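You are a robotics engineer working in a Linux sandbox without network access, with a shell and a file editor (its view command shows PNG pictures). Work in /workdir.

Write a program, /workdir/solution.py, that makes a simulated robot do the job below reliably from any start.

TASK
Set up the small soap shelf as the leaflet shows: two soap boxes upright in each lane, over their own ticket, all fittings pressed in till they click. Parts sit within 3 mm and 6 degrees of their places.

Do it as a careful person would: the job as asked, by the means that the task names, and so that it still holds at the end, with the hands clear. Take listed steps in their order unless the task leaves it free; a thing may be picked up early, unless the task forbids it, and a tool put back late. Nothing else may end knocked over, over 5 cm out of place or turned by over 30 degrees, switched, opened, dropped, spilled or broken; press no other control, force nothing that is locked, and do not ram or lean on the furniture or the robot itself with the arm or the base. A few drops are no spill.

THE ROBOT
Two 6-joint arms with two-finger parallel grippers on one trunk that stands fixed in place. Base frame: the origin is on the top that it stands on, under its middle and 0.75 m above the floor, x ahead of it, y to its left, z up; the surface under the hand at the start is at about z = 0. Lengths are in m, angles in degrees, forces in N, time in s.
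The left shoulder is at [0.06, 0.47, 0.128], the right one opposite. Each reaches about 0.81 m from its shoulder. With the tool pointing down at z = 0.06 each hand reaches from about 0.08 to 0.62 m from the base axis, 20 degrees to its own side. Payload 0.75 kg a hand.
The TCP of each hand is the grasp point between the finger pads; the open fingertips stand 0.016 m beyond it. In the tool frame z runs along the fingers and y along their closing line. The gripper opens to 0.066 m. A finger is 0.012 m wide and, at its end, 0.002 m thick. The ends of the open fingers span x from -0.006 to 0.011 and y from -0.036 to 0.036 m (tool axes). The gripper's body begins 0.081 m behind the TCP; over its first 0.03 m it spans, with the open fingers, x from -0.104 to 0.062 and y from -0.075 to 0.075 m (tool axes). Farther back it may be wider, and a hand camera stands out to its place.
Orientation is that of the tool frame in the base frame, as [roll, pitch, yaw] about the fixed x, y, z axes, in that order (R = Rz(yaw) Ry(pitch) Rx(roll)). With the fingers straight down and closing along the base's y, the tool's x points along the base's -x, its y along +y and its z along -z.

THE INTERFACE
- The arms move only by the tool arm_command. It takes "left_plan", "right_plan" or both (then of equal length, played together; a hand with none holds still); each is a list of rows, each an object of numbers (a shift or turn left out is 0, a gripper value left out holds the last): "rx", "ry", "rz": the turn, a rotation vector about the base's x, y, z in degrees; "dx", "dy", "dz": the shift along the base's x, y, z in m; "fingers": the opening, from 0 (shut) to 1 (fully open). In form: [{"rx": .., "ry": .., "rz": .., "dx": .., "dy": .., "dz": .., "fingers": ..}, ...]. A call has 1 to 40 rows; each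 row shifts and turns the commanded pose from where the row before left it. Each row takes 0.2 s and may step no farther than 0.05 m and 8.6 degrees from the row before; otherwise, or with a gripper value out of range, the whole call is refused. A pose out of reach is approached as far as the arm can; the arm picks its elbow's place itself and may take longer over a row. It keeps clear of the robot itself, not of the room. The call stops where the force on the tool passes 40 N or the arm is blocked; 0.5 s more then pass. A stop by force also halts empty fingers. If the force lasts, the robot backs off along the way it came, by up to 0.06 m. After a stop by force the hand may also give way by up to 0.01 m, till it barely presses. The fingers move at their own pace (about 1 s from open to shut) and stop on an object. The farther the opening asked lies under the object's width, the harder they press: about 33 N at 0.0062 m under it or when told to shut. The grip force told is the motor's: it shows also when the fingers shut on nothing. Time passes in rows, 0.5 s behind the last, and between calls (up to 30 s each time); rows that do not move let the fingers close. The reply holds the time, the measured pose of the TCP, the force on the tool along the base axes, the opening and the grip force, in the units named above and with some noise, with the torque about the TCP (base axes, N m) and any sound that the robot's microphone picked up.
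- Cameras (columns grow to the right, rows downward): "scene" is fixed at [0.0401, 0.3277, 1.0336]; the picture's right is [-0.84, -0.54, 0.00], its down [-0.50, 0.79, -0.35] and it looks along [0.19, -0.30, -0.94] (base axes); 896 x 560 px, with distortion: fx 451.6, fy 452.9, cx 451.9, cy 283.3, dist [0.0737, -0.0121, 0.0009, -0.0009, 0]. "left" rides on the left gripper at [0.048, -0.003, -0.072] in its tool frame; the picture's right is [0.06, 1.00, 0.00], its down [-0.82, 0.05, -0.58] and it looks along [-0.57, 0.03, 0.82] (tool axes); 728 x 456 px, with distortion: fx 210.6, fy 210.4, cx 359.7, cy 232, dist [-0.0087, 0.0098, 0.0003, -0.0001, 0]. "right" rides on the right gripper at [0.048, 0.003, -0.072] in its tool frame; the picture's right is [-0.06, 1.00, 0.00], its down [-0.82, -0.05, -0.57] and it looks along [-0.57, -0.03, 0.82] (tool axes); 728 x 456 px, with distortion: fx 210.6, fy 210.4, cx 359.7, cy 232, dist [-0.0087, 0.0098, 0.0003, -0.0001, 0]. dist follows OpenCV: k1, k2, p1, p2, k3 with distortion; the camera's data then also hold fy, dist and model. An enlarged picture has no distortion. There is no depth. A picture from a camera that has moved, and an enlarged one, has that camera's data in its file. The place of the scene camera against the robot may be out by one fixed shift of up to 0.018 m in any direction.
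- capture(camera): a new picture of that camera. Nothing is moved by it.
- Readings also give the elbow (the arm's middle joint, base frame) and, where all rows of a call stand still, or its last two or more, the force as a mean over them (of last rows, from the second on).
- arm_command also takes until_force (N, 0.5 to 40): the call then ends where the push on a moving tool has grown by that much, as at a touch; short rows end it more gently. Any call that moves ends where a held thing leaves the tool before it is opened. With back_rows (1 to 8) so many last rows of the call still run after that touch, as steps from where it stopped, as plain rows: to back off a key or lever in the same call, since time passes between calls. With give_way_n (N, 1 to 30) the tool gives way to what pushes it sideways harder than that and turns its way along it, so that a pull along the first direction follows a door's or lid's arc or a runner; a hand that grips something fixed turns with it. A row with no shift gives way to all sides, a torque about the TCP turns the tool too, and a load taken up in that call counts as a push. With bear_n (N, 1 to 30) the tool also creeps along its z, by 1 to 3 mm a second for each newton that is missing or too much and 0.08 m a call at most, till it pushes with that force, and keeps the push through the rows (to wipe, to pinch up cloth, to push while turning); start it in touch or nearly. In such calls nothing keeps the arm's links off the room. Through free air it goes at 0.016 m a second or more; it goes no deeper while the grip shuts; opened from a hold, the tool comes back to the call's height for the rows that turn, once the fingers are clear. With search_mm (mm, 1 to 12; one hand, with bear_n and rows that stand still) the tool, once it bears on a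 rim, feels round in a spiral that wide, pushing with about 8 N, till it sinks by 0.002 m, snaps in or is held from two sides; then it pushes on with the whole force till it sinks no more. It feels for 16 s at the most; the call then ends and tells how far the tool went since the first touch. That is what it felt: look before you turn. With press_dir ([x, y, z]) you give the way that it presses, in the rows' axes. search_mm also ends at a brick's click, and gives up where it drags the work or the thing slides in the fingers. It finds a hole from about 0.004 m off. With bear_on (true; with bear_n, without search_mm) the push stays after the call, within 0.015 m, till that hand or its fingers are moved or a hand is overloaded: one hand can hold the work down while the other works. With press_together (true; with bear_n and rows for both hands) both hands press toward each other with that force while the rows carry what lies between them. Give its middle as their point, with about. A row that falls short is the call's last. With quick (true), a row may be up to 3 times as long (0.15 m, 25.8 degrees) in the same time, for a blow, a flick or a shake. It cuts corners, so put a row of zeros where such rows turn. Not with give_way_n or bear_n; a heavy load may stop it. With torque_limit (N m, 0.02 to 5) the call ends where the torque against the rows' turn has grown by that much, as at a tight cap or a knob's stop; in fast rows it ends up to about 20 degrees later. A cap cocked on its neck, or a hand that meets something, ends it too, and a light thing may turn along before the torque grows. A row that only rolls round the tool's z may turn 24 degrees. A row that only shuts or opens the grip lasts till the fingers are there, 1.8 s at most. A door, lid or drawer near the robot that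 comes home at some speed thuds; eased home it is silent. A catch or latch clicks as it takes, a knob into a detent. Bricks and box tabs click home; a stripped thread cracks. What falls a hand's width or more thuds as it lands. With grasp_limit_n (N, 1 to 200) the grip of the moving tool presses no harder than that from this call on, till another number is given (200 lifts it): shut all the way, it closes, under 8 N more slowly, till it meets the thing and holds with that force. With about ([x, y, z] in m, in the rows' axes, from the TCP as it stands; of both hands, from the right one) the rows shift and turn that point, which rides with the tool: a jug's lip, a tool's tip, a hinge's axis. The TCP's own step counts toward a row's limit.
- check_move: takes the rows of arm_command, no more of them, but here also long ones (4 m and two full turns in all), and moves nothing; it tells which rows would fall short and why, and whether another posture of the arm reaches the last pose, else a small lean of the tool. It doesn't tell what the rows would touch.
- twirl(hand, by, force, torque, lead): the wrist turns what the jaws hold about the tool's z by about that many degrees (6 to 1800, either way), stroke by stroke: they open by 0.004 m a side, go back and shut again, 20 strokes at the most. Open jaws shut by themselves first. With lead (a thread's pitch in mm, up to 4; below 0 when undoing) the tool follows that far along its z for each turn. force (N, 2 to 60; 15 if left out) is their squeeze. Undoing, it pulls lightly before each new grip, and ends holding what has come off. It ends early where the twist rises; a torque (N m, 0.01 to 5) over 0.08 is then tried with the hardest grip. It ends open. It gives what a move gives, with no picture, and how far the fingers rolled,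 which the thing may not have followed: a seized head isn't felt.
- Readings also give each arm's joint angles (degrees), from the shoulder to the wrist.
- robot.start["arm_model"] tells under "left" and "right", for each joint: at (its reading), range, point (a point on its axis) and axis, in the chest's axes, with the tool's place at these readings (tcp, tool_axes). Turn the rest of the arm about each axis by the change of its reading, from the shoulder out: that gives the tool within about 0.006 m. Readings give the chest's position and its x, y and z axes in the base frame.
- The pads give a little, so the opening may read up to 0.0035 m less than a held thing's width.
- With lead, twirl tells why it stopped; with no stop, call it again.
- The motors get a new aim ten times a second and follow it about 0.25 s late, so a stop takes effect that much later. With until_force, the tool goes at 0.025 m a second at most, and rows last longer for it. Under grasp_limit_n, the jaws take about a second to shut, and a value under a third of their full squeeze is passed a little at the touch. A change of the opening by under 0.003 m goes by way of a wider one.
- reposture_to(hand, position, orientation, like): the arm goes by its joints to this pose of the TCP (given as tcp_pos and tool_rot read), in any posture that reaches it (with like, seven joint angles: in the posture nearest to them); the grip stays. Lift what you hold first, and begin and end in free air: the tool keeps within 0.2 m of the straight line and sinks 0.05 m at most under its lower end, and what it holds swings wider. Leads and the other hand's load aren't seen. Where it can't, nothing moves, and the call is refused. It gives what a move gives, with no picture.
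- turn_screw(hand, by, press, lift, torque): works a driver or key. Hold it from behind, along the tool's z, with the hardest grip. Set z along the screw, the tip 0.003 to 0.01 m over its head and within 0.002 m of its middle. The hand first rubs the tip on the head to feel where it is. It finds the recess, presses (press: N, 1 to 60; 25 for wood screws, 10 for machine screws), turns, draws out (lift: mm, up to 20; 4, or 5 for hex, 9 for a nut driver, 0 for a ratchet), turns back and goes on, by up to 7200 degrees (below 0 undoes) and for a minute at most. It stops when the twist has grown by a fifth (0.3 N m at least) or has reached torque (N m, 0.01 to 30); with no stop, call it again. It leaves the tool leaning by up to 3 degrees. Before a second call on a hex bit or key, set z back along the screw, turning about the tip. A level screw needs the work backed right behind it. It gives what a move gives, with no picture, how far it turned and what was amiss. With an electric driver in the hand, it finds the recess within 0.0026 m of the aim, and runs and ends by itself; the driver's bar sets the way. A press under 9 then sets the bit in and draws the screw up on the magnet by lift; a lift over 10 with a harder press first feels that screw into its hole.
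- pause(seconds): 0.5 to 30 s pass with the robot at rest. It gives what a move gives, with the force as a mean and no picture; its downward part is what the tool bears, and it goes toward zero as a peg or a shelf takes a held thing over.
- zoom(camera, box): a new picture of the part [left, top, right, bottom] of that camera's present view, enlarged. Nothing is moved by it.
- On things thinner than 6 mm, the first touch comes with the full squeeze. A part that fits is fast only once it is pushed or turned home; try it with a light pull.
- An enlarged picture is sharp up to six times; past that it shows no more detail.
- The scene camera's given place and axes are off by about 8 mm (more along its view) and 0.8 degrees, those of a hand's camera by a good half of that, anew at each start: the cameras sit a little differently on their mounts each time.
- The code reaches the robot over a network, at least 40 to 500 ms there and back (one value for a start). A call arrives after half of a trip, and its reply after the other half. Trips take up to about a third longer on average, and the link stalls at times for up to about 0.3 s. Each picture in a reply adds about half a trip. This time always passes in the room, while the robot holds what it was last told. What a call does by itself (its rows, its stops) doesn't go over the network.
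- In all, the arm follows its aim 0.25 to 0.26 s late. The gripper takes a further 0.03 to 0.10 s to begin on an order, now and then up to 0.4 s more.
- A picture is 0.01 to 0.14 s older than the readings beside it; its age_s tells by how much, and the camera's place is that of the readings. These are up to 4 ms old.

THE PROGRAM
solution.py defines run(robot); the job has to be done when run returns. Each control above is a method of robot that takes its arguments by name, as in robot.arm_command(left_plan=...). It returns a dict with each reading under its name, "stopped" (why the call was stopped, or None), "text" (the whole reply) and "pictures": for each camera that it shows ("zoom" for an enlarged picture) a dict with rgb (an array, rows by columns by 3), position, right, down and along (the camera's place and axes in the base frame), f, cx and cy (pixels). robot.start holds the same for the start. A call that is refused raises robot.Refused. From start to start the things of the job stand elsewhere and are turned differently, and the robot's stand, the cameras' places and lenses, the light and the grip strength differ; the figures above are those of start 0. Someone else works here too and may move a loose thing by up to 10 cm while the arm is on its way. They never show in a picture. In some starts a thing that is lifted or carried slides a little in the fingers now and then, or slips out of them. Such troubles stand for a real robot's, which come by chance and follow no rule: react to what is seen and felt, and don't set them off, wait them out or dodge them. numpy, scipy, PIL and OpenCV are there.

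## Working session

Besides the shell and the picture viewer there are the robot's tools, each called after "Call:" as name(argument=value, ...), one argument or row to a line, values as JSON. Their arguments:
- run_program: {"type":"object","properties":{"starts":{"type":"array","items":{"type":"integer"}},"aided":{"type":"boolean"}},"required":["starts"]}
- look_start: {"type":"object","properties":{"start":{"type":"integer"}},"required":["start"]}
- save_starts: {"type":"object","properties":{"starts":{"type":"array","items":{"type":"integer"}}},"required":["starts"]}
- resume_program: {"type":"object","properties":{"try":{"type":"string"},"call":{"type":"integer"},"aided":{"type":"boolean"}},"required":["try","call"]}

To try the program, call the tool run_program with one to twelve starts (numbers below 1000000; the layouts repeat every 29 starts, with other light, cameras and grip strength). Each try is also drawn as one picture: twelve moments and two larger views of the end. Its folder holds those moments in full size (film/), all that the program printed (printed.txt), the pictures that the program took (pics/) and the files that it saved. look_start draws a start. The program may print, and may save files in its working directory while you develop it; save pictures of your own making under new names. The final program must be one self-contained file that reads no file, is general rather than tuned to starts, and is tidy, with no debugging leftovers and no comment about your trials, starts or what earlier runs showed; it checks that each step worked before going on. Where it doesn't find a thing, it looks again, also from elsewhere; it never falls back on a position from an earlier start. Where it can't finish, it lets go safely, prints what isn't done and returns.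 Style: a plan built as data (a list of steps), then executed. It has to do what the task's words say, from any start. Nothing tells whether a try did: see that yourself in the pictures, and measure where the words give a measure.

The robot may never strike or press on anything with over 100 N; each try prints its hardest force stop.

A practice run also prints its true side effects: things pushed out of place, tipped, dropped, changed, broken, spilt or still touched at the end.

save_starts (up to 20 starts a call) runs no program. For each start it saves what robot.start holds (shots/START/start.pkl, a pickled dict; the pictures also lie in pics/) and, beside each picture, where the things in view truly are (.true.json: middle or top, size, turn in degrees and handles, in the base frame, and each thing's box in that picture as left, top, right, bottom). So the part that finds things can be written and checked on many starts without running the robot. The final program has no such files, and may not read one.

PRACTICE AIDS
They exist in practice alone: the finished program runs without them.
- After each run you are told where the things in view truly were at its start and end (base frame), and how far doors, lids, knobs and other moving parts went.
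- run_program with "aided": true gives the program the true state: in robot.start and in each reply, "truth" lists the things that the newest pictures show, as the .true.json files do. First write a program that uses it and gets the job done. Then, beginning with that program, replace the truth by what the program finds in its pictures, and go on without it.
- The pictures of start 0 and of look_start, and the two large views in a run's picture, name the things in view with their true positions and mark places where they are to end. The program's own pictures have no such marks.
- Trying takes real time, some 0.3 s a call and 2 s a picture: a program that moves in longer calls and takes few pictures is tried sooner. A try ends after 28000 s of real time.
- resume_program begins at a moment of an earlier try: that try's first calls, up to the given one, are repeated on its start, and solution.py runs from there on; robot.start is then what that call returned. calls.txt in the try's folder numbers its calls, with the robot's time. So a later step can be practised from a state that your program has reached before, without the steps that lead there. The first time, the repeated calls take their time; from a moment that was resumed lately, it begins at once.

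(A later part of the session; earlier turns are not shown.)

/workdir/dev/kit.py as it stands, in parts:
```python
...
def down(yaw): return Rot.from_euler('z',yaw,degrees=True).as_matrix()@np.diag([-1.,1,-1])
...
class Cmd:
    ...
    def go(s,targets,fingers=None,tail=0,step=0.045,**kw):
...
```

Call:
run_program(
  starts=[0,2,3,4,5,6,7],
)

```text
start 0: the program ran to its end; ended at 5 s after 5 calls; force stops 0; side effects: none; picture: runs/005_start0/film.png
truly, at the start (base frame, m): slotted shelf base middle [0.33, -0.019, 0.011], turned -90.0 degrees; lavender soap box middle [0.294, -0.375, 0.026], turned 21.0 degrees; lavender soap box middle [0.274, -0.288, 0.026], turned -55.0 degrees; olive soap box middle [0.404, -0.235, 0.026], turned 16.0 degrees; olive soap box middle [0.181, -0.235, 0.026], turned 59.0 degrees; orange soap box middle [0.403, -0.379, 0.026], turned -178.0 degrees; orange soap box middle [0.125, -0.002, 0.026], turned 143.0 degrees; lane divider middle [0.143, 0.122, 0.023], turned 163.0 degrees; lane divider middle [0.296, 0.225, 0.023], turned -61.0 degrees; lane divider middle [0.324, 0.343, 0.023], turned 91.0 degrees; lane divider middle [0.429, 0.247, 0.023], turned 39.0 degrees; front fence middle [0.579, 0.316, 0.014], turned 127.0 degrees; back stop middle [0.106, 0.297, 0.028], turned 116.0 degrees; lavender price ticket middle [0.46, 0.13, 0.016], turned -96.0 degrees; front fence middle [0.203, 0.302, 0.014], turned 61.0 degrees; back stop middle [0.157, 0.341, 0.014], turned 28.0 degrees
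truly, at the end (base frame, m): slotted shelf base middle [0.33, -0.019, 0.011], turned -90.0 degrees; lavender soap box middle [0.294, -0.375, 0.026], turned 21.0 degrees; lavender soap box middle [0.274, -0.288, 0.026], turned -55.0 degrees; olive soap box middle [0.404, -0.235, 0.026], turned 16.0 degrees; olive soap box middle [0.181, -0.235, 0.026], turned 59.0 degrees; orange soap box middle [0.403, -0.379, 0.026], turned -178.0 degrees; orange soap box middle [0.125, -0.002, 0.026], turned 143.0 degrees; lane divider middle [0.143, 0.122, 0.023], turned 163.0 degrees; lane divider middle [0.296, 0.225, 0.023], turned -61.0 degrees; lane divider middle [0.324, 0.343, 0.023], turned 91.0 degrees; lane divider middle [0.429, 0.247, 0.023], turned 39.0 degrees; front fence middle [0.579, 0.316, 0.014], turned 127.0 degrees; back stop middle [0.106, 0.297, 0.028], turned 116.0 degrees; lavender price ticket middle [0.46, 0.13, 0.016], turned -96.0 degrees; front fence middle [0.203, 0.302, 0.014], turned 61.0 degrees; back stop middle [0.157, 0.341, 0.014], turned 28.0 degrees
None

start 2: the program ran to its end; ended at 5 s after 5 calls; force stops 0; side effects: none; picture: runs/005_start2/film.png
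truly, at the start (base frame, m): slotted shelf base middle [0.24, 0.037, 0.011], turned -160.0 degrees; lavender soap box middle [0.463, -0.243, 0.026], turned -72.0 degrees; lavender soap box middle [0.371, -0.397, 0.026], turned -177.0 degrees; olive soap box middle [0.39, -0.156, 0.026], turned -105.0 degrees; olive soap box middle [0.591, -0.274, 0.026], turned 50.0 degrees; orange soap box middle [0.253, -0.318, 0.026], turned 4.0 degrees; orange soap box middle [0.215, -0.248, 0.026], turned -14.0 degrees; lane divider middle [0.138, 0.267, 0.023], turned 13.0 degrees; lane divider middle [0.428, 0.454, 0.023], turned 175.0 degrees; lane divider middle [0.372, 0.371, 0.023], turned -159.0 degrees; lane divider middle [0.257, 0.408, 0.023], turned -57.0 degrees; front fence middle [0.476, 0.022, 0.014], turned -77.0 degrees; back stop middle [0.559, 0.314, 0.028], turned -134.0 degrees; lavender price ticket middle [0.43, 0.26, 0.016], turned -38.0 degrees; front fence middle [0.619, 0.385, 0.014], turned 80.0 degrees; back stop middle [0.555, 0.463, 0.028], turned -114.0 degrees
truly, at the end (base frame, m): slotted shelf base middle [0.24, 0.037, 0.011], turned -160.0 degrees; lavender soap box middle [0.463, -0.243, 0.026], turned -72.0 degrees; lavender soap box middle [0.371, -0.397, 0.026], turned -177.0 degrees; olive soap box middle [0.39, -0.156, 0.026], turned -105.0 degrees; olive soap box middle [0.591, -0.274, 0.026], turned 50.0 degrees; orange soap box middle [0.253, -0.318, 0.026], turned 4.0 degrees; orange soap box middle [0.215, -0.248, 0.026], turned -14.0 degrees; lane divider middle [0.138, 0.267, 0.023], turned 13.0 degrees; lane divider middle [0.428, 0.454, 0.023], turned 175.0 degrees; lane divider middle [0.372, 0.371, 0.023], turned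 -159.0 degrees; lane divider middle [0.257, 0.408, 0.023], turned -57.0 degrees; front fence middle [0.476, 0.022, 0.014], turned -77.0 degrees; back stop middle [0.559, 0.314, 0.028], turned -134.0 degrees; lavender price ticket middle [0.43, 0.26, 0.016], turned -38.0 degrees; front fence middle [0.619, 0.385, 0.014], turned 80.0 degrees; back stop middle [0.555, 0.463, 0.028], turned -114.0 degrees
None

start 3: the program ran to its end; ended at 4 s after 5 calls; force stops 0; side effects: none; picture: runs/005_start3/film.png
truly, at the start (base frame, m): slotted shelf base middle [0.378, 0.05, 0.011], turned -90.0 degrees; lavender soap box middle [0.594, -0.257, 0.026], turned 88.0 degrees; lavender soap box middle [0.405, -0.165, 0.026], turned -42.0 degrees; olive soap box middle [0.404, -0.355, 0.026], turned -1.0 degrees; olive soap box middle [0.101, -0.174, 0.026], turned 101.0 degrees; orange soap box middle [0.303, -0.302, 0.026], turned -59.0 degrees; orange soap box middle [0.222, -0.002, 0.026], turned -173.0 degrees; lane divider middle [0.216, 0.204, 0.023], turned 46.0 degrees; lane divider middle [0.258, 0.347, 0.023], turned -31.0 degrees; lane divider middle [0.25, 0.471, 0.023], turned -114.0 degrees; lane divider middle [0.413, 0.541, 0.023], turned -1.0 degrees; front fence middle [0.5, 0.141, 0.014], turned 71.0 degrees; back stop middle [0.595, 0.309, 0.028], turned -131.0 degrees; lavender price ticket middle [0.43, 0.258, 0.016], turned -141.0 degrees; front fence middle [0.637, 0.506, 0.014], turned 107.0 degrees; back stop middle [0.555, 0.402, 0.028], turned -117.0 degrees
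truly, at the end (base frame, m): slotted shelf base middle [0.378, 0.05, 0.011], turned -90.0 degrees; lavender soap box middle [0.594, -0.257, 0.026], turned 88.0 degrees; lavender soap box middle [0.405, -0.165, 0.026], turned -42.0 degrees; olive soap box middle [0.404, -0.355, 0.026], turned -1.0 degrees; olive soap box middle [0.101, -0.174, 0.026], turned 101.0 degrees; orange soap box middle [0.303, -0.302, 0.026], turned -59.0 degrees; orange soap box middle [0.222, -0.002, 0.026], turned -173.0 degrees; lane divider middle [0.216, 0.204, 0.023], turned 46.0 degrees; lane divider middle [0.258, 0.347, 0.023], turned -31.0 degrees; lane divider middle [0.25, 0.471, 0.023], turned -114.0 degrees; lane divider middle [0.413, 0.541, 0.023], turned -1.0 degrees; front fence middle [0.5, 0.141, 0.014], turned 71.0 degrees; back stop middle [0.595, 0.309, 0.028], turned -131.0 degrees; lavender price ticket middle [0.43, 0.258, 0.016], turned -141.0 degrees; front fence middle [0.637, 0.506, 0.014], turned 107.0 degrees; back stop middle [0.555, 0.402, 0.028], turned -117.0 degrees
None

start 4: the program ran to its end; ended at 5 s after 5 calls; force stops 0; side effects: none; picture: runs/005_start4/film.png
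truly, at the start (base frame, m): slotted shelf base middle [0.398, 0.059, 0.011], turned -88.0 degrees; lavender soap box middle [0.272, -0.352, 0.026], turned -48.0 degrees; lavender soap box middle [0.4, -0.33, 0.026], turned 118.0 degrees; olive soap box middle [0.195, -0.189, 0.026], turned 168.0 degrees; olive soap box middle [0.139, 0.021, 0.026], turned -149.0 degrees; orange soap box middle [0.565, -0.245, 0.026], turned 85.0 degrees; orange soap box middle [0.227, -0.06, 0.026], turned -163.0 degrees; lane divider middle [0.283, 0.277, 0.023], turned -101.0 degrees; lane divider middle [0.402, 0.327, 0.023], turned -166.0 degrees; lane divider middle [0.294, 0.465, 0.023], turned -11.0 degrees; lane divider middle [0.156, 0.138, 0.023], turned 67.0 degrees; front fence middle [0.606, 0.309, 0.014], turned 167.0 degrees; back stop middle [0.488, 0.376, 0.028], turned -15.0 degrees; lavender price ticket middle [0.243, 0.035, 0.016], turned 19.0 degrees; front fence middle [0.461, 0.464, 0.014], turned -103.0 degrees; back stop middle [0.492, 0.302, 0.028], turned 69.0 degrees
truly, at the end (base frame, m): slotted shelf base middle [0.398, 0.059, 0.011], turned -88.0 degrees; lavender soap box middle [0.272, -0.352, 0.026], turned -48.0 degrees; lavender soap box middle [0.4, -0.33, 0.026], turned 118.0 degrees; olive soap box middle [0.195, -0.189, 0.026], turned 168.0 degrees; olive soap box middle [0.139, 0.021, 0.026], turned -149.0 degrees; orange soap box middle [0.565, -0.245, 0.026], turned 85.0 degrees; orange soap box middle [0.227, -0.06, 0.026], turned -163.0 degrees; lane divider middle [0.283, 0.277, 0.023], turned -101.0 degrees; lane divider middle [0.402, 0.327, 0.023], turned -166.0 degrees; lane divider middle [0.294, 0.465, 0.023], turned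 -11.0 degrees; lane divider middle [0.156, 0.138, 0.023], turned 67.0 degrees; front fence middle [0.606, 0.309, 0.014], turned 167.0 degrees; back stop middle [0.488, 0.376, 0.028], turned -15.0 degrees; lavender price ticket middle [0.243, 0.035, 0.016], turned 19.0 degrees; front fence middle [0.461, 0.464, 0.014], turned -103.0 degrees; back stop middle [0.492, 0.302, 0.028], turned 69.0 degrees
None

start 5: the program ran to its end; ended at 4 s after 5 calls; force stops 0; side effects: none; picture: runs/005_start5/film.png
truly, at the start (base frame, m): slotted shelf base middle [0.378, 0.05, 0.011], turned -90.0 degrees; lavender soap box middle [0.354, -0.292, 0.026], turned -106.0 degrees; lavender soap box middle [0.298, -0.379, 0.026], turned 170.0 degrees; olive soap box middle [0.273, -0.225, 0.026], turned -36.0 degrees; olive soap box middle [0.248, -0.118, 0.026], turned 86.0 degrees; orange soap box middle [0.512, -0.339, 0.026], turned 91.0 degrees; orange soap box middle [0.445, -0.283, 0.026], turned -86.0 degrees; lane divider middle [0.176, 0.13, 0.023], turned 56.0 degrees; lane divider middle [0.562, 0.396, 0.023], turned 0.0 degrees; lane divider middle [0.408, 0.349, 0.023], turned 135.0 degrees; lane divider middle [0.233, 0.479, 0.023], turned 148.0 degrees; front fence middle [0.445, 0.253, 0.014], turned -162.0 degrees; back stop middle [0.314, 0.439, 0.028], turned 2.0 degrees; lavender price ticket middle [0.507, 0.022, 0.016], turned -25.0 degrees; front fence middle [0.475, 0.546, 0.014], turned -161.0 degrees; back stop middle [0.494, 0.344, 0.028], turned -61.0 degrees
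truly, at the end (base frame, m): slotted shelf base middle [0.378, 0.05, 0.011], turned -90.0 degrees; lavender soap box middle [0.354, -0.292, 0.026], turned -106.0 degrees; lavender soap box middle [0.298, -0.379, 0.026], turned 170.0 degrees; olive soap box middle [0.273, -0.225, 0.026], turned -36.0 degrees; olive soap box middle [0.248, -0.118, 0.026], turned 86.0 degrees; orange soap box middle [0.512, -0.339, 0.026], turned 91.0 degrees; orange soap box middle [0.445, -0.283, 0.026], turned -86.0 degrees; lane divider middle [0.176, 0.13, 0.023], turned 56.0 degrees; lane divider middle [0.562, 0.396, 0.023], turned 0.0 degrees; lane divider middle [0.408, 0.349, 0.023], turned 135.0 degrees; lane divider middle [0.233, 0.479, 0.023], turned 148.0 degrees; front fence middle [0.445, 0.253, 0.014], turned -162.0 degrees; back stop middle [0.314, 0.439, 0.028], turned 2.0 degrees; lavender price ticket middle [0.507, 0.022, 0.016], turned -25.0 degrees; front fence middle [0.475, 0.546, 0.014], turned -161.0 degrees; back stop middle [0.494, 0.344, 0.028], turned -61.0 degrees
None

start 6: the program ran to its end; ended at 6 s after 5 calls; force stops 0; side effects: none; picture: runs/005_start6/film.png
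truly, at the start (base frame, m): slotted shelf base middle [0.403, 0.045, 0.011], turned -90.0 degrees; lavender soap box middle [0.187, -0.335, 0.026], turned 91.0 degrees; lavender soap box middle [0.452, -0.197, 0.026], turned -66.0 degrees; olive soap box middle [0.183, -0.177, 0.026], turned 18.0 degrees; olive soap box middle [0.366, -0.204, 0.026], turned -116.0 degrees; orange soap box middle [0.461, -0.3, 0.026], turned 154.0 degrees; orange soap box middle [0.579, -0.247, 0.026], turned 4.0 degrees; lane divider middle [0.222, 0.234, 0.023], turned -89.0 degrees; lane divider middle [0.459, 0.253, 0.023], turned -80.0 degrees; lane divider middle [0.223, 0.169, 0.023], turned 70.0 degrees; lane divider middle [0.332, 0.46, 0.023], turned 95.0 degrees; front fence middle [0.166, 0.32, 0.014], turned 4.0 degrees; back stop middle [0.574, 0.499, 0.028], turned 88.0 degrees; lavender price ticket middle [0.339, 0.252, 0.016], turned -179.0 degrees; front fence middle [0.518, 0.515, 0.014], turned -98.0 degrees; back stop middle [0.618, 0.31, 0.028], turned -3.0 degrees
truly, at the end (base frame, m): slotted shelf base middle [0.403, 0.045, 0.011], turned -90.0 degrees; lavender soap box middle [0.187, -0.335, 0.026], turned 91.0 degrees; lavender soap box middle [0.452, -0.197, 0.026], turned -66.0 degrees; olive soap box middle [0.183, -0.177, 0.026], turned 18.0 degrees; olive soap box middle [0.366, -0.204, 0.026], turned -116.0 degrees; orange soap box middle [0.461, -0.3, 0.026], turned 154.0 degrees; orange soap box middle [0.579, -0.247, 0.026], turned 4.0 degrees; lane divider middle [0.222, 0.234, 0.023], turned -89.0 degrees; lane divider middle [0.459, 0.253, 0.023], turned -80.0 degrees; lane divider middle [0.223, 0.169, 0.023], turned 70.0 degrees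; lane divider middle [0.332, 0.46, 0.023], turned 95.0 degrees; front fence middle [0.166, 0.32, 0.014], turned 4.0 degrees; back stop middle [0.574, 0.499, 0.028], turned 88.0 degrees; lavender price ticket middle [0.339, 0.252, 0.016], turned -179.0 degrees; front fence middle [0.518, 0.515, 0.014], turned -98.0 degrees; back stop middle [0.618, 0.31, 0.028], turned -3.0 degrees
None

start 7: the program ran to its end; ended at 4 s after 5 calls; force stops 0; side effects: none; picture: runs/005_start7/film.png
truly, at the start (base frame, m): slotted shelf base middle [0.179, -0.008, 0.011], turned -84.0 degrees; lavender soap box middle [0.233, -0.398, 0.026], turned -168.0 degrees; lavender soap box middle [0.235, -0.306, 0.026], turned -115.0 degrees; olive soap box middle [0.564, -0.259, 0.026], turned -179.0 degrees; olive soap box middle [0.505, -0.408, 0.026], turned 174.0 degrees; orange soap box middle [0.401, -0.309, 0.026], turned -155.0 degrees; orange soap box middle [0.387, -0.032, 0.026], turned -6.0 degrees; lane divider middle [0.306, 0.357, 0.023], turned -90.0 degrees; lane divider middle [0.235, 0.197, 0.023], turned 93.0 degrees; lane divider middle [0.345, 0.309, 0.023], turned -94.0 degrees; lane divider middle [0.55, 0.372, 0.023], turned -110.0 degrees; front fence middle [0.447, 0.212, 0.014], turned -6.0 degrees; back stop middle [0.446, 0.318, 0.028], turned -4.0 degrees; lavender price ticket middle [0.327, -0.143, 0.016], turned -75.0 degrees; front fence middle [0.301, 0.498, 0.014], turned 74.0 degrees; back stop middle [0.434, 0.385, 0.028], turned 83.0 degrees
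truly, at the end (base frame, m): slotted shelf base middle [0.179, -0.008, 0.011], turned -84.0 degrees; lavender soap box middle [0.233, -0.398, 0.026], turned -168.0 degrees; lavender soap box middle [0.235, -0.306, 0.026], turned -115.0 degrees; olive soap box middle [0.564, -0.259, 0.026], turned -179.0 degrees; olive soap box middle [0.505, -0.408, 0.026], turned 174.0 degrees; orange soap box middle [0.401, -0.309, 0.026], turned -155.0 degrees; orange soap box middle [0.387, -0.032, 0.026], turned -6.0 degrees; lane divider middle [0.306, 0.357, 0.023], turned -90.0 degrees; lane divider middle [0.235, 0.197, 0.023], turned 93.0 degrees; lane divider middle [0.345, 0.309, 0.023], turned -94.0 degrees; lane divider middle [0.55, 0.372, 0.023], turned -110.0 degrees; front fence middle [0.447, 0.212, 0.014], turned -6.0 degrees; back stop middle [0.446, 0.318, 0.028], turned -4.0 degrees; lavender price ticket middle [0.327, -0.143, 0.016], turned -75.0 degrees; front fence middle [0.301, 0.498, 0.014], turned 74.0 degrees; back stop middle [0.434, 0.385, 0.028], turned 83.0 degrees
None
```

```bash
cd /workdir; python3 -c "
import cv2,numpy as np
ims=[cv2.imread(f'runs/005_start{s}/pics/002_scene.png') for s in (0,2,4,5,6,7)]
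cv2.imwrite('dev/m.png',np.vstack([np.hstack(ims[:2]),np.hstack(ims[2:4]),np.hstack(ims[4:])]))
"
python3 - <<'E'
import json
for s in range(20):
    th={}
    for c in ['scene','left','right']:
        for t in json.load(open(f'/workdir/shots/{s}/pics/000_{c}.true.json'))['things']:
            th[(t['name'],tuple(t['centre']))]=t
    b=[t for t in th.values() if 'base' in t['name']]
    print(s,[(t['centre'][:2],t['yaw']) for t in b],[(t['name'],t['tilt'],t['foot_top_z']) for t in th.values() if t['tilt'] or t['foot_top_z'][0]>0], len(th), set(t['name'] for t in th.values())-{'back stop','front fence','lane divider','lavender price ticket','lavender soap box','olive soap box','orange soap box','slotted shelf base'})
E
```

```text
0 [([0.33, -0.019], -90.0)] [('back stop', 90, [0.0, 0.028])] 16 set()
1 [([0.374, 0.033], -90.0)] [] 16 set()
2 [([0.24, 0.037], -160.0)] [] 16 set()
3 [([0.378, 0.05], -90.0)] [] 16 set()
4 [([0.398, 0.059], -88.0)] [] 16 set()
5 [([0.378, 0.05], -90.0)] [] 16 set()
6 [([0.403, 0.045], -90.0)] [] 16 set()
7 [([0.179, -0.008], -84.0)] [] 16 set()
8 [([0.34, -0.032], -86.0)] [] 16 set()
9 [([0.394, 0.167], -88.0)] [] 16 set()
10 [([0.328, 0.0], -90.0)] [] 16 set()
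11 [([0.378, 0.05], -90.0)] [] 16 set()
12 [([0.355, 0.09], -95.0)] [] 16 {'olive price ticket'}
13 [([0.364, 0.001], -89.0)] [] 16 set()
14 [([0.378, 0.0], -90.0)] [] 16 set()
15 [([0.278, 0.0], -90.0)] [] 16 set()
16 [([0.368, 0.023], -88.0)] [] 16 set()
17 [([0.42, 0.043], -90.0)] [] 16 set()
18 [([0.328, 0.0], -90.0)] [] 16 set()
19 [([0.378, 0.0], -90.0)] [] 16 set()
```

View /workdir/dev/m.png

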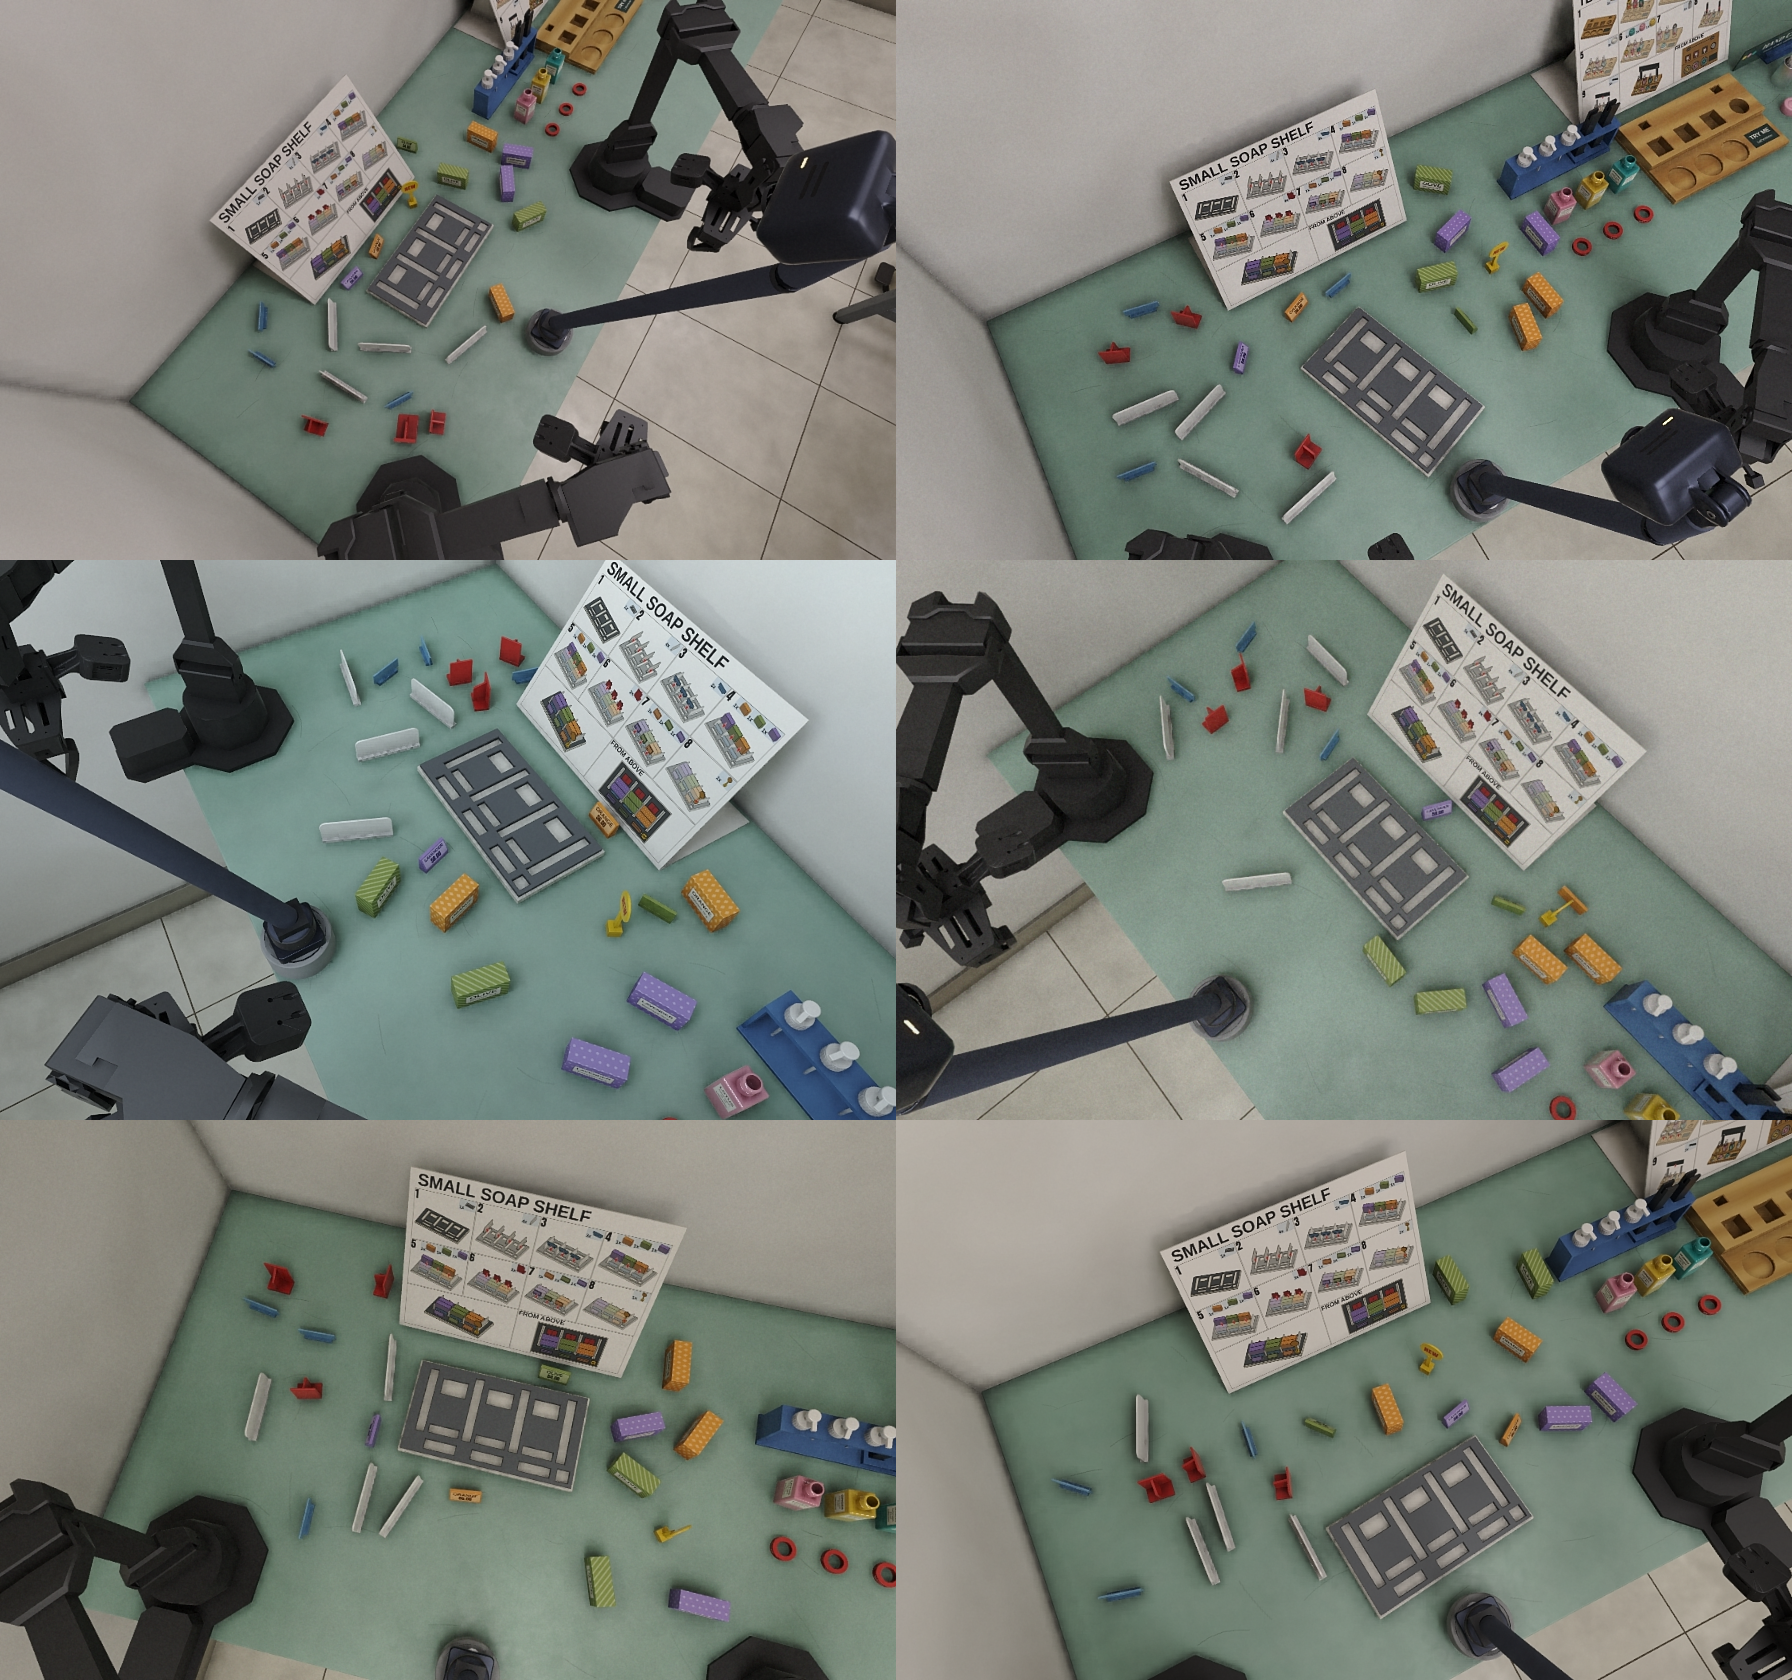

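```bash
cd /workdir; cat > solution.py <<'E'
import sys; sys.path.insert(0,'/workdir/dev')
from kit import *
CAM=np.array([0.048,0,-0.072])
def zoom_at(robot,cam,P,pt,size):
    q=np.array(pt)-P['position']; z=q@P['along']
    H,W=P['rgb'].shape[:2]
    u=P['cx']+P['f']*(q@P['right'])/z; v=P['cy']+P['f']*(q@P['down'])/z
    w=min(P['f']*size/z,W/2-1); hh=w*H/W
    u=np.clip(u,w,W-w); v=np.clip(v,hh,H-hh)
    return robot.zoom(camera=cam,box=[int(u-w),int(v-hh),int(u+w),int(v+hh)])
def run(robot):
    c=Cmd(robot); out=[]
    T={'right':[(np.array([0.3,-0.3,0.27]),down(0))]}
    c.go(T)
    def views(h,name,pt,yaws,size,zz=0.10):
        for yaw in yaws:
            R=down(yaw)
            p=np.array([pt[0],pt[1],zz])-0.045*np.array([np.cos(np.radians(yaw)),np.sin(np.radians(yaw)),0])
            c.go({h:[(p,R)]})
            r=robot.capture(camera=h); z=zoom_at(robot,h,r['pictures'][h],pt,size)
            out.append(dict(name=name,hand=h,r=r,z=z,read=c.last,cmd=(p,R)))
    c.go({'left':[(np.array([0.3,0.3,0.2]),down(0))]})
    views('left','divider',[0.306,0.357,0.02],[0,-60,-120,-180],0.09,0.09)
    views('left','stop',[0.446,0.318,0.028],[-180,-135,-90,-45,0,45,90],0.06,0.09)
    views('left','fence',[0.447,0.212,0.014],[90,30,-6,-90,-150],0.06,0.085)
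    c.go({'left':[(np.array([0.35,0.35,0.25]),down(0))]})
    c.go({'right':[(np.array([0.35,-0.2,0.2]),down(0))]})
    views('right','ticket',[0.327,-0.143,0.016],[-75,-20,15,60,105,150,195],0.06,0.09)
    c.go({'right':[(np.array([0.35,-0.2,0.2]),down(0))]})
    views('right','flag',[0.455,-0.16,0.045],[0,45,90,135],0.11,0.15)
    c.go({'right':[(np.array([0.35,-0.2,0.2]),down(0))]})
    views('right','base',[0.179,-0.13,0.02],[0,90,135],0.07,0.09)
    views('right','base',[0.179,-0.05,0.02],[135,90,45,0],0.09,0.09)
    pickle.dump(out,open('views.pkl','wb'))
E
python3 - <<'E'
import pickle,numpy as np
d=pickle.load(open('/workdir/runs/005_start7/survey.pkl','rb'))
P=d['scene']['pictures']['scene']
def back(u,v,z):
    r=P['along']+P['right']*(u-P['cx'])/P['f']+P['down']*(v-P['cy'])/P['f']
    return P['position']+r*(z-P['position'][2])/r[2]
print('flag',back(1430-896,1368-1120,0.005),'ticket',back(1456-896,1414-1120,0.015),'leaflet',back(1229-896,1392-1120,0),back(1430-896,1302-1120,0))
E
```

```text
flag [ 0.4206439  -0.16826227  0.005     ] ticket [ 0.31788432 -0.16294459  0.015     ] leaflet [0.55088271 0.1861594  0.        ] [ 5.42843163e-01 -2.38009763e-01  2.22044605e-16]
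```

```bash
cd /workdir; sed -i 's/\[0.455,-0.16,0.045\]/[0.43,-0.148,0.045]/' solution.py
```

```text
(no output)
```

Call:
run_program(
  starts=[7],
)

```text
start 7: the program ran to its end; ended at 82 s after 108 calls; force stops 1, the hardest at 40 N; side effects: lane shelf is still touched; picture: runs/006_start7/film.png
truly, at the start (base frame, m): slotted shelf base middle [0.179, -0.008, 0.011], turned -84.0 degrees; lavender soap box middle [0.233, -0.398, 0.026], turned -168.0 degrees; lavender soap box middle [0.235, -0.306, 0.026], turned -115.0 degrees; olive soap box middle [0.564, -0.259, 0.026], turned -179.0 degrees; olive soap box middle [0.505, -0.408, 0.026], turned 174.0 degrees; orange soap box middle [0.401, -0.309, 0.026], turned -155.0 degrees; orange soap box middle [0.387, -0.032, 0.026], turned -6.0 degrees; lane divider middle [0.306, 0.357, 0.023], turned -90.0 degrees; lane divider middle [0.235, 0.197, 0.023], turned 93.0 degrees; lane divider middle [0.345, 0.309, 0.023], turned -94.0 degrees; lane divider middle [0.55, 0.372, 0.023], turned -110.0 degrees; front fence middle [0.447, 0.212, 0.014], turned -6.0 degrees; back stop middle [0.446, 0.318, 0.028], turned -4.0 degrees; lavender price ticket middle [0.327, -0.143, 0.016], turned -75.0 degrees; front fence middle [0.301, 0.498, 0.014], turned 74.0 degrees; back stop middle [0.434, 0.385, 0.028], turned 83.0 degrees
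truly, at the end (base frame, m): slotted shelf base middle [0.179, -0.008, 0.011], turned -84.0 degrees; lavender soap box middle [0.233, -0.398, 0.026], turned -168.0 degrees; lavender soap box middle [0.235, -0.306, 0.026], turned -115.0 degrees; olive soap box middle [0.564, -0.259, 0.026], turned -179.0 degrees; olive soap box middle [0.505, -0.408, 0.026], turned 174.0 degrees; orange soap box middle [0.401, -0.309, 0.026], turned -155.0 degrees; orange soap box middle [0.387, -0.032, 0.026], turned -6.0 degrees; lane divider middle [0.306, 0.357, 0.023], turned -90.0 degrees; lane divider middle [0.235, 0.197, 0.023], turned 93.0 degrees; lane divider middle [0.345, 0.309, 0.023], turned -94.0 degrees; lane divider middle [0.55, 0.372, 0.023], turned -110.0 degrees; front fence middle [0.447, 0.212, 0.014], turned -6.0 degrees; back stop middle [0.446, 0.318, 0.028], turned -4.0 degrees; lavender price ticket middle [0.327, -0.143, 0.016], turned -75.0 degrees; front fence middle [0.301, 0.498, 0.014], turned 74.0 degrees; back stop middle [0.434, 0.385, 0.028], turned 83.0 degrees
```

```bash
cd /workdir; cat > dev/mont.py <<'E'
import cv2,numpy as np
def mont(ims,cols,path='/workdir/dev/m.png',w=None,rgb=True):
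    w=w or 1800//cols
    h=int(w*ims[0].shape[0]/ims[0].shape[1])
    ims=[cv2.resize(i,(w,h),interpolation=cv2.INTER_AREA if i.shape[1]>w else cv2.INTER_CUBIC) for i in ims]
    while len(ims)%cols: ims.append(np.zeros_like(ims[0]))
    m=np.vstack([np.hstack(ims[i:i+cols]) for i in range(0,len(ims),cols)])
    cv2.imwrite(path,m[:,:,::-1] if rgb else m)
E
cd dev; python3 -c "
from mont import *
import pickle
o=pickle.load(open('../runs/006_start7/views.pkl','rb'))
mont([x['z']['pictures']['zoom']['rgb'] for x in o[:16]],4)
mont([x['z']['pictures']['zoom']['rgb'] for x in o[16:]],4,'m2.png')
print(o[0]['z']['pictures']['zoom']['rgb'].shape)
"
```

```text
(453, 728, 3)
```

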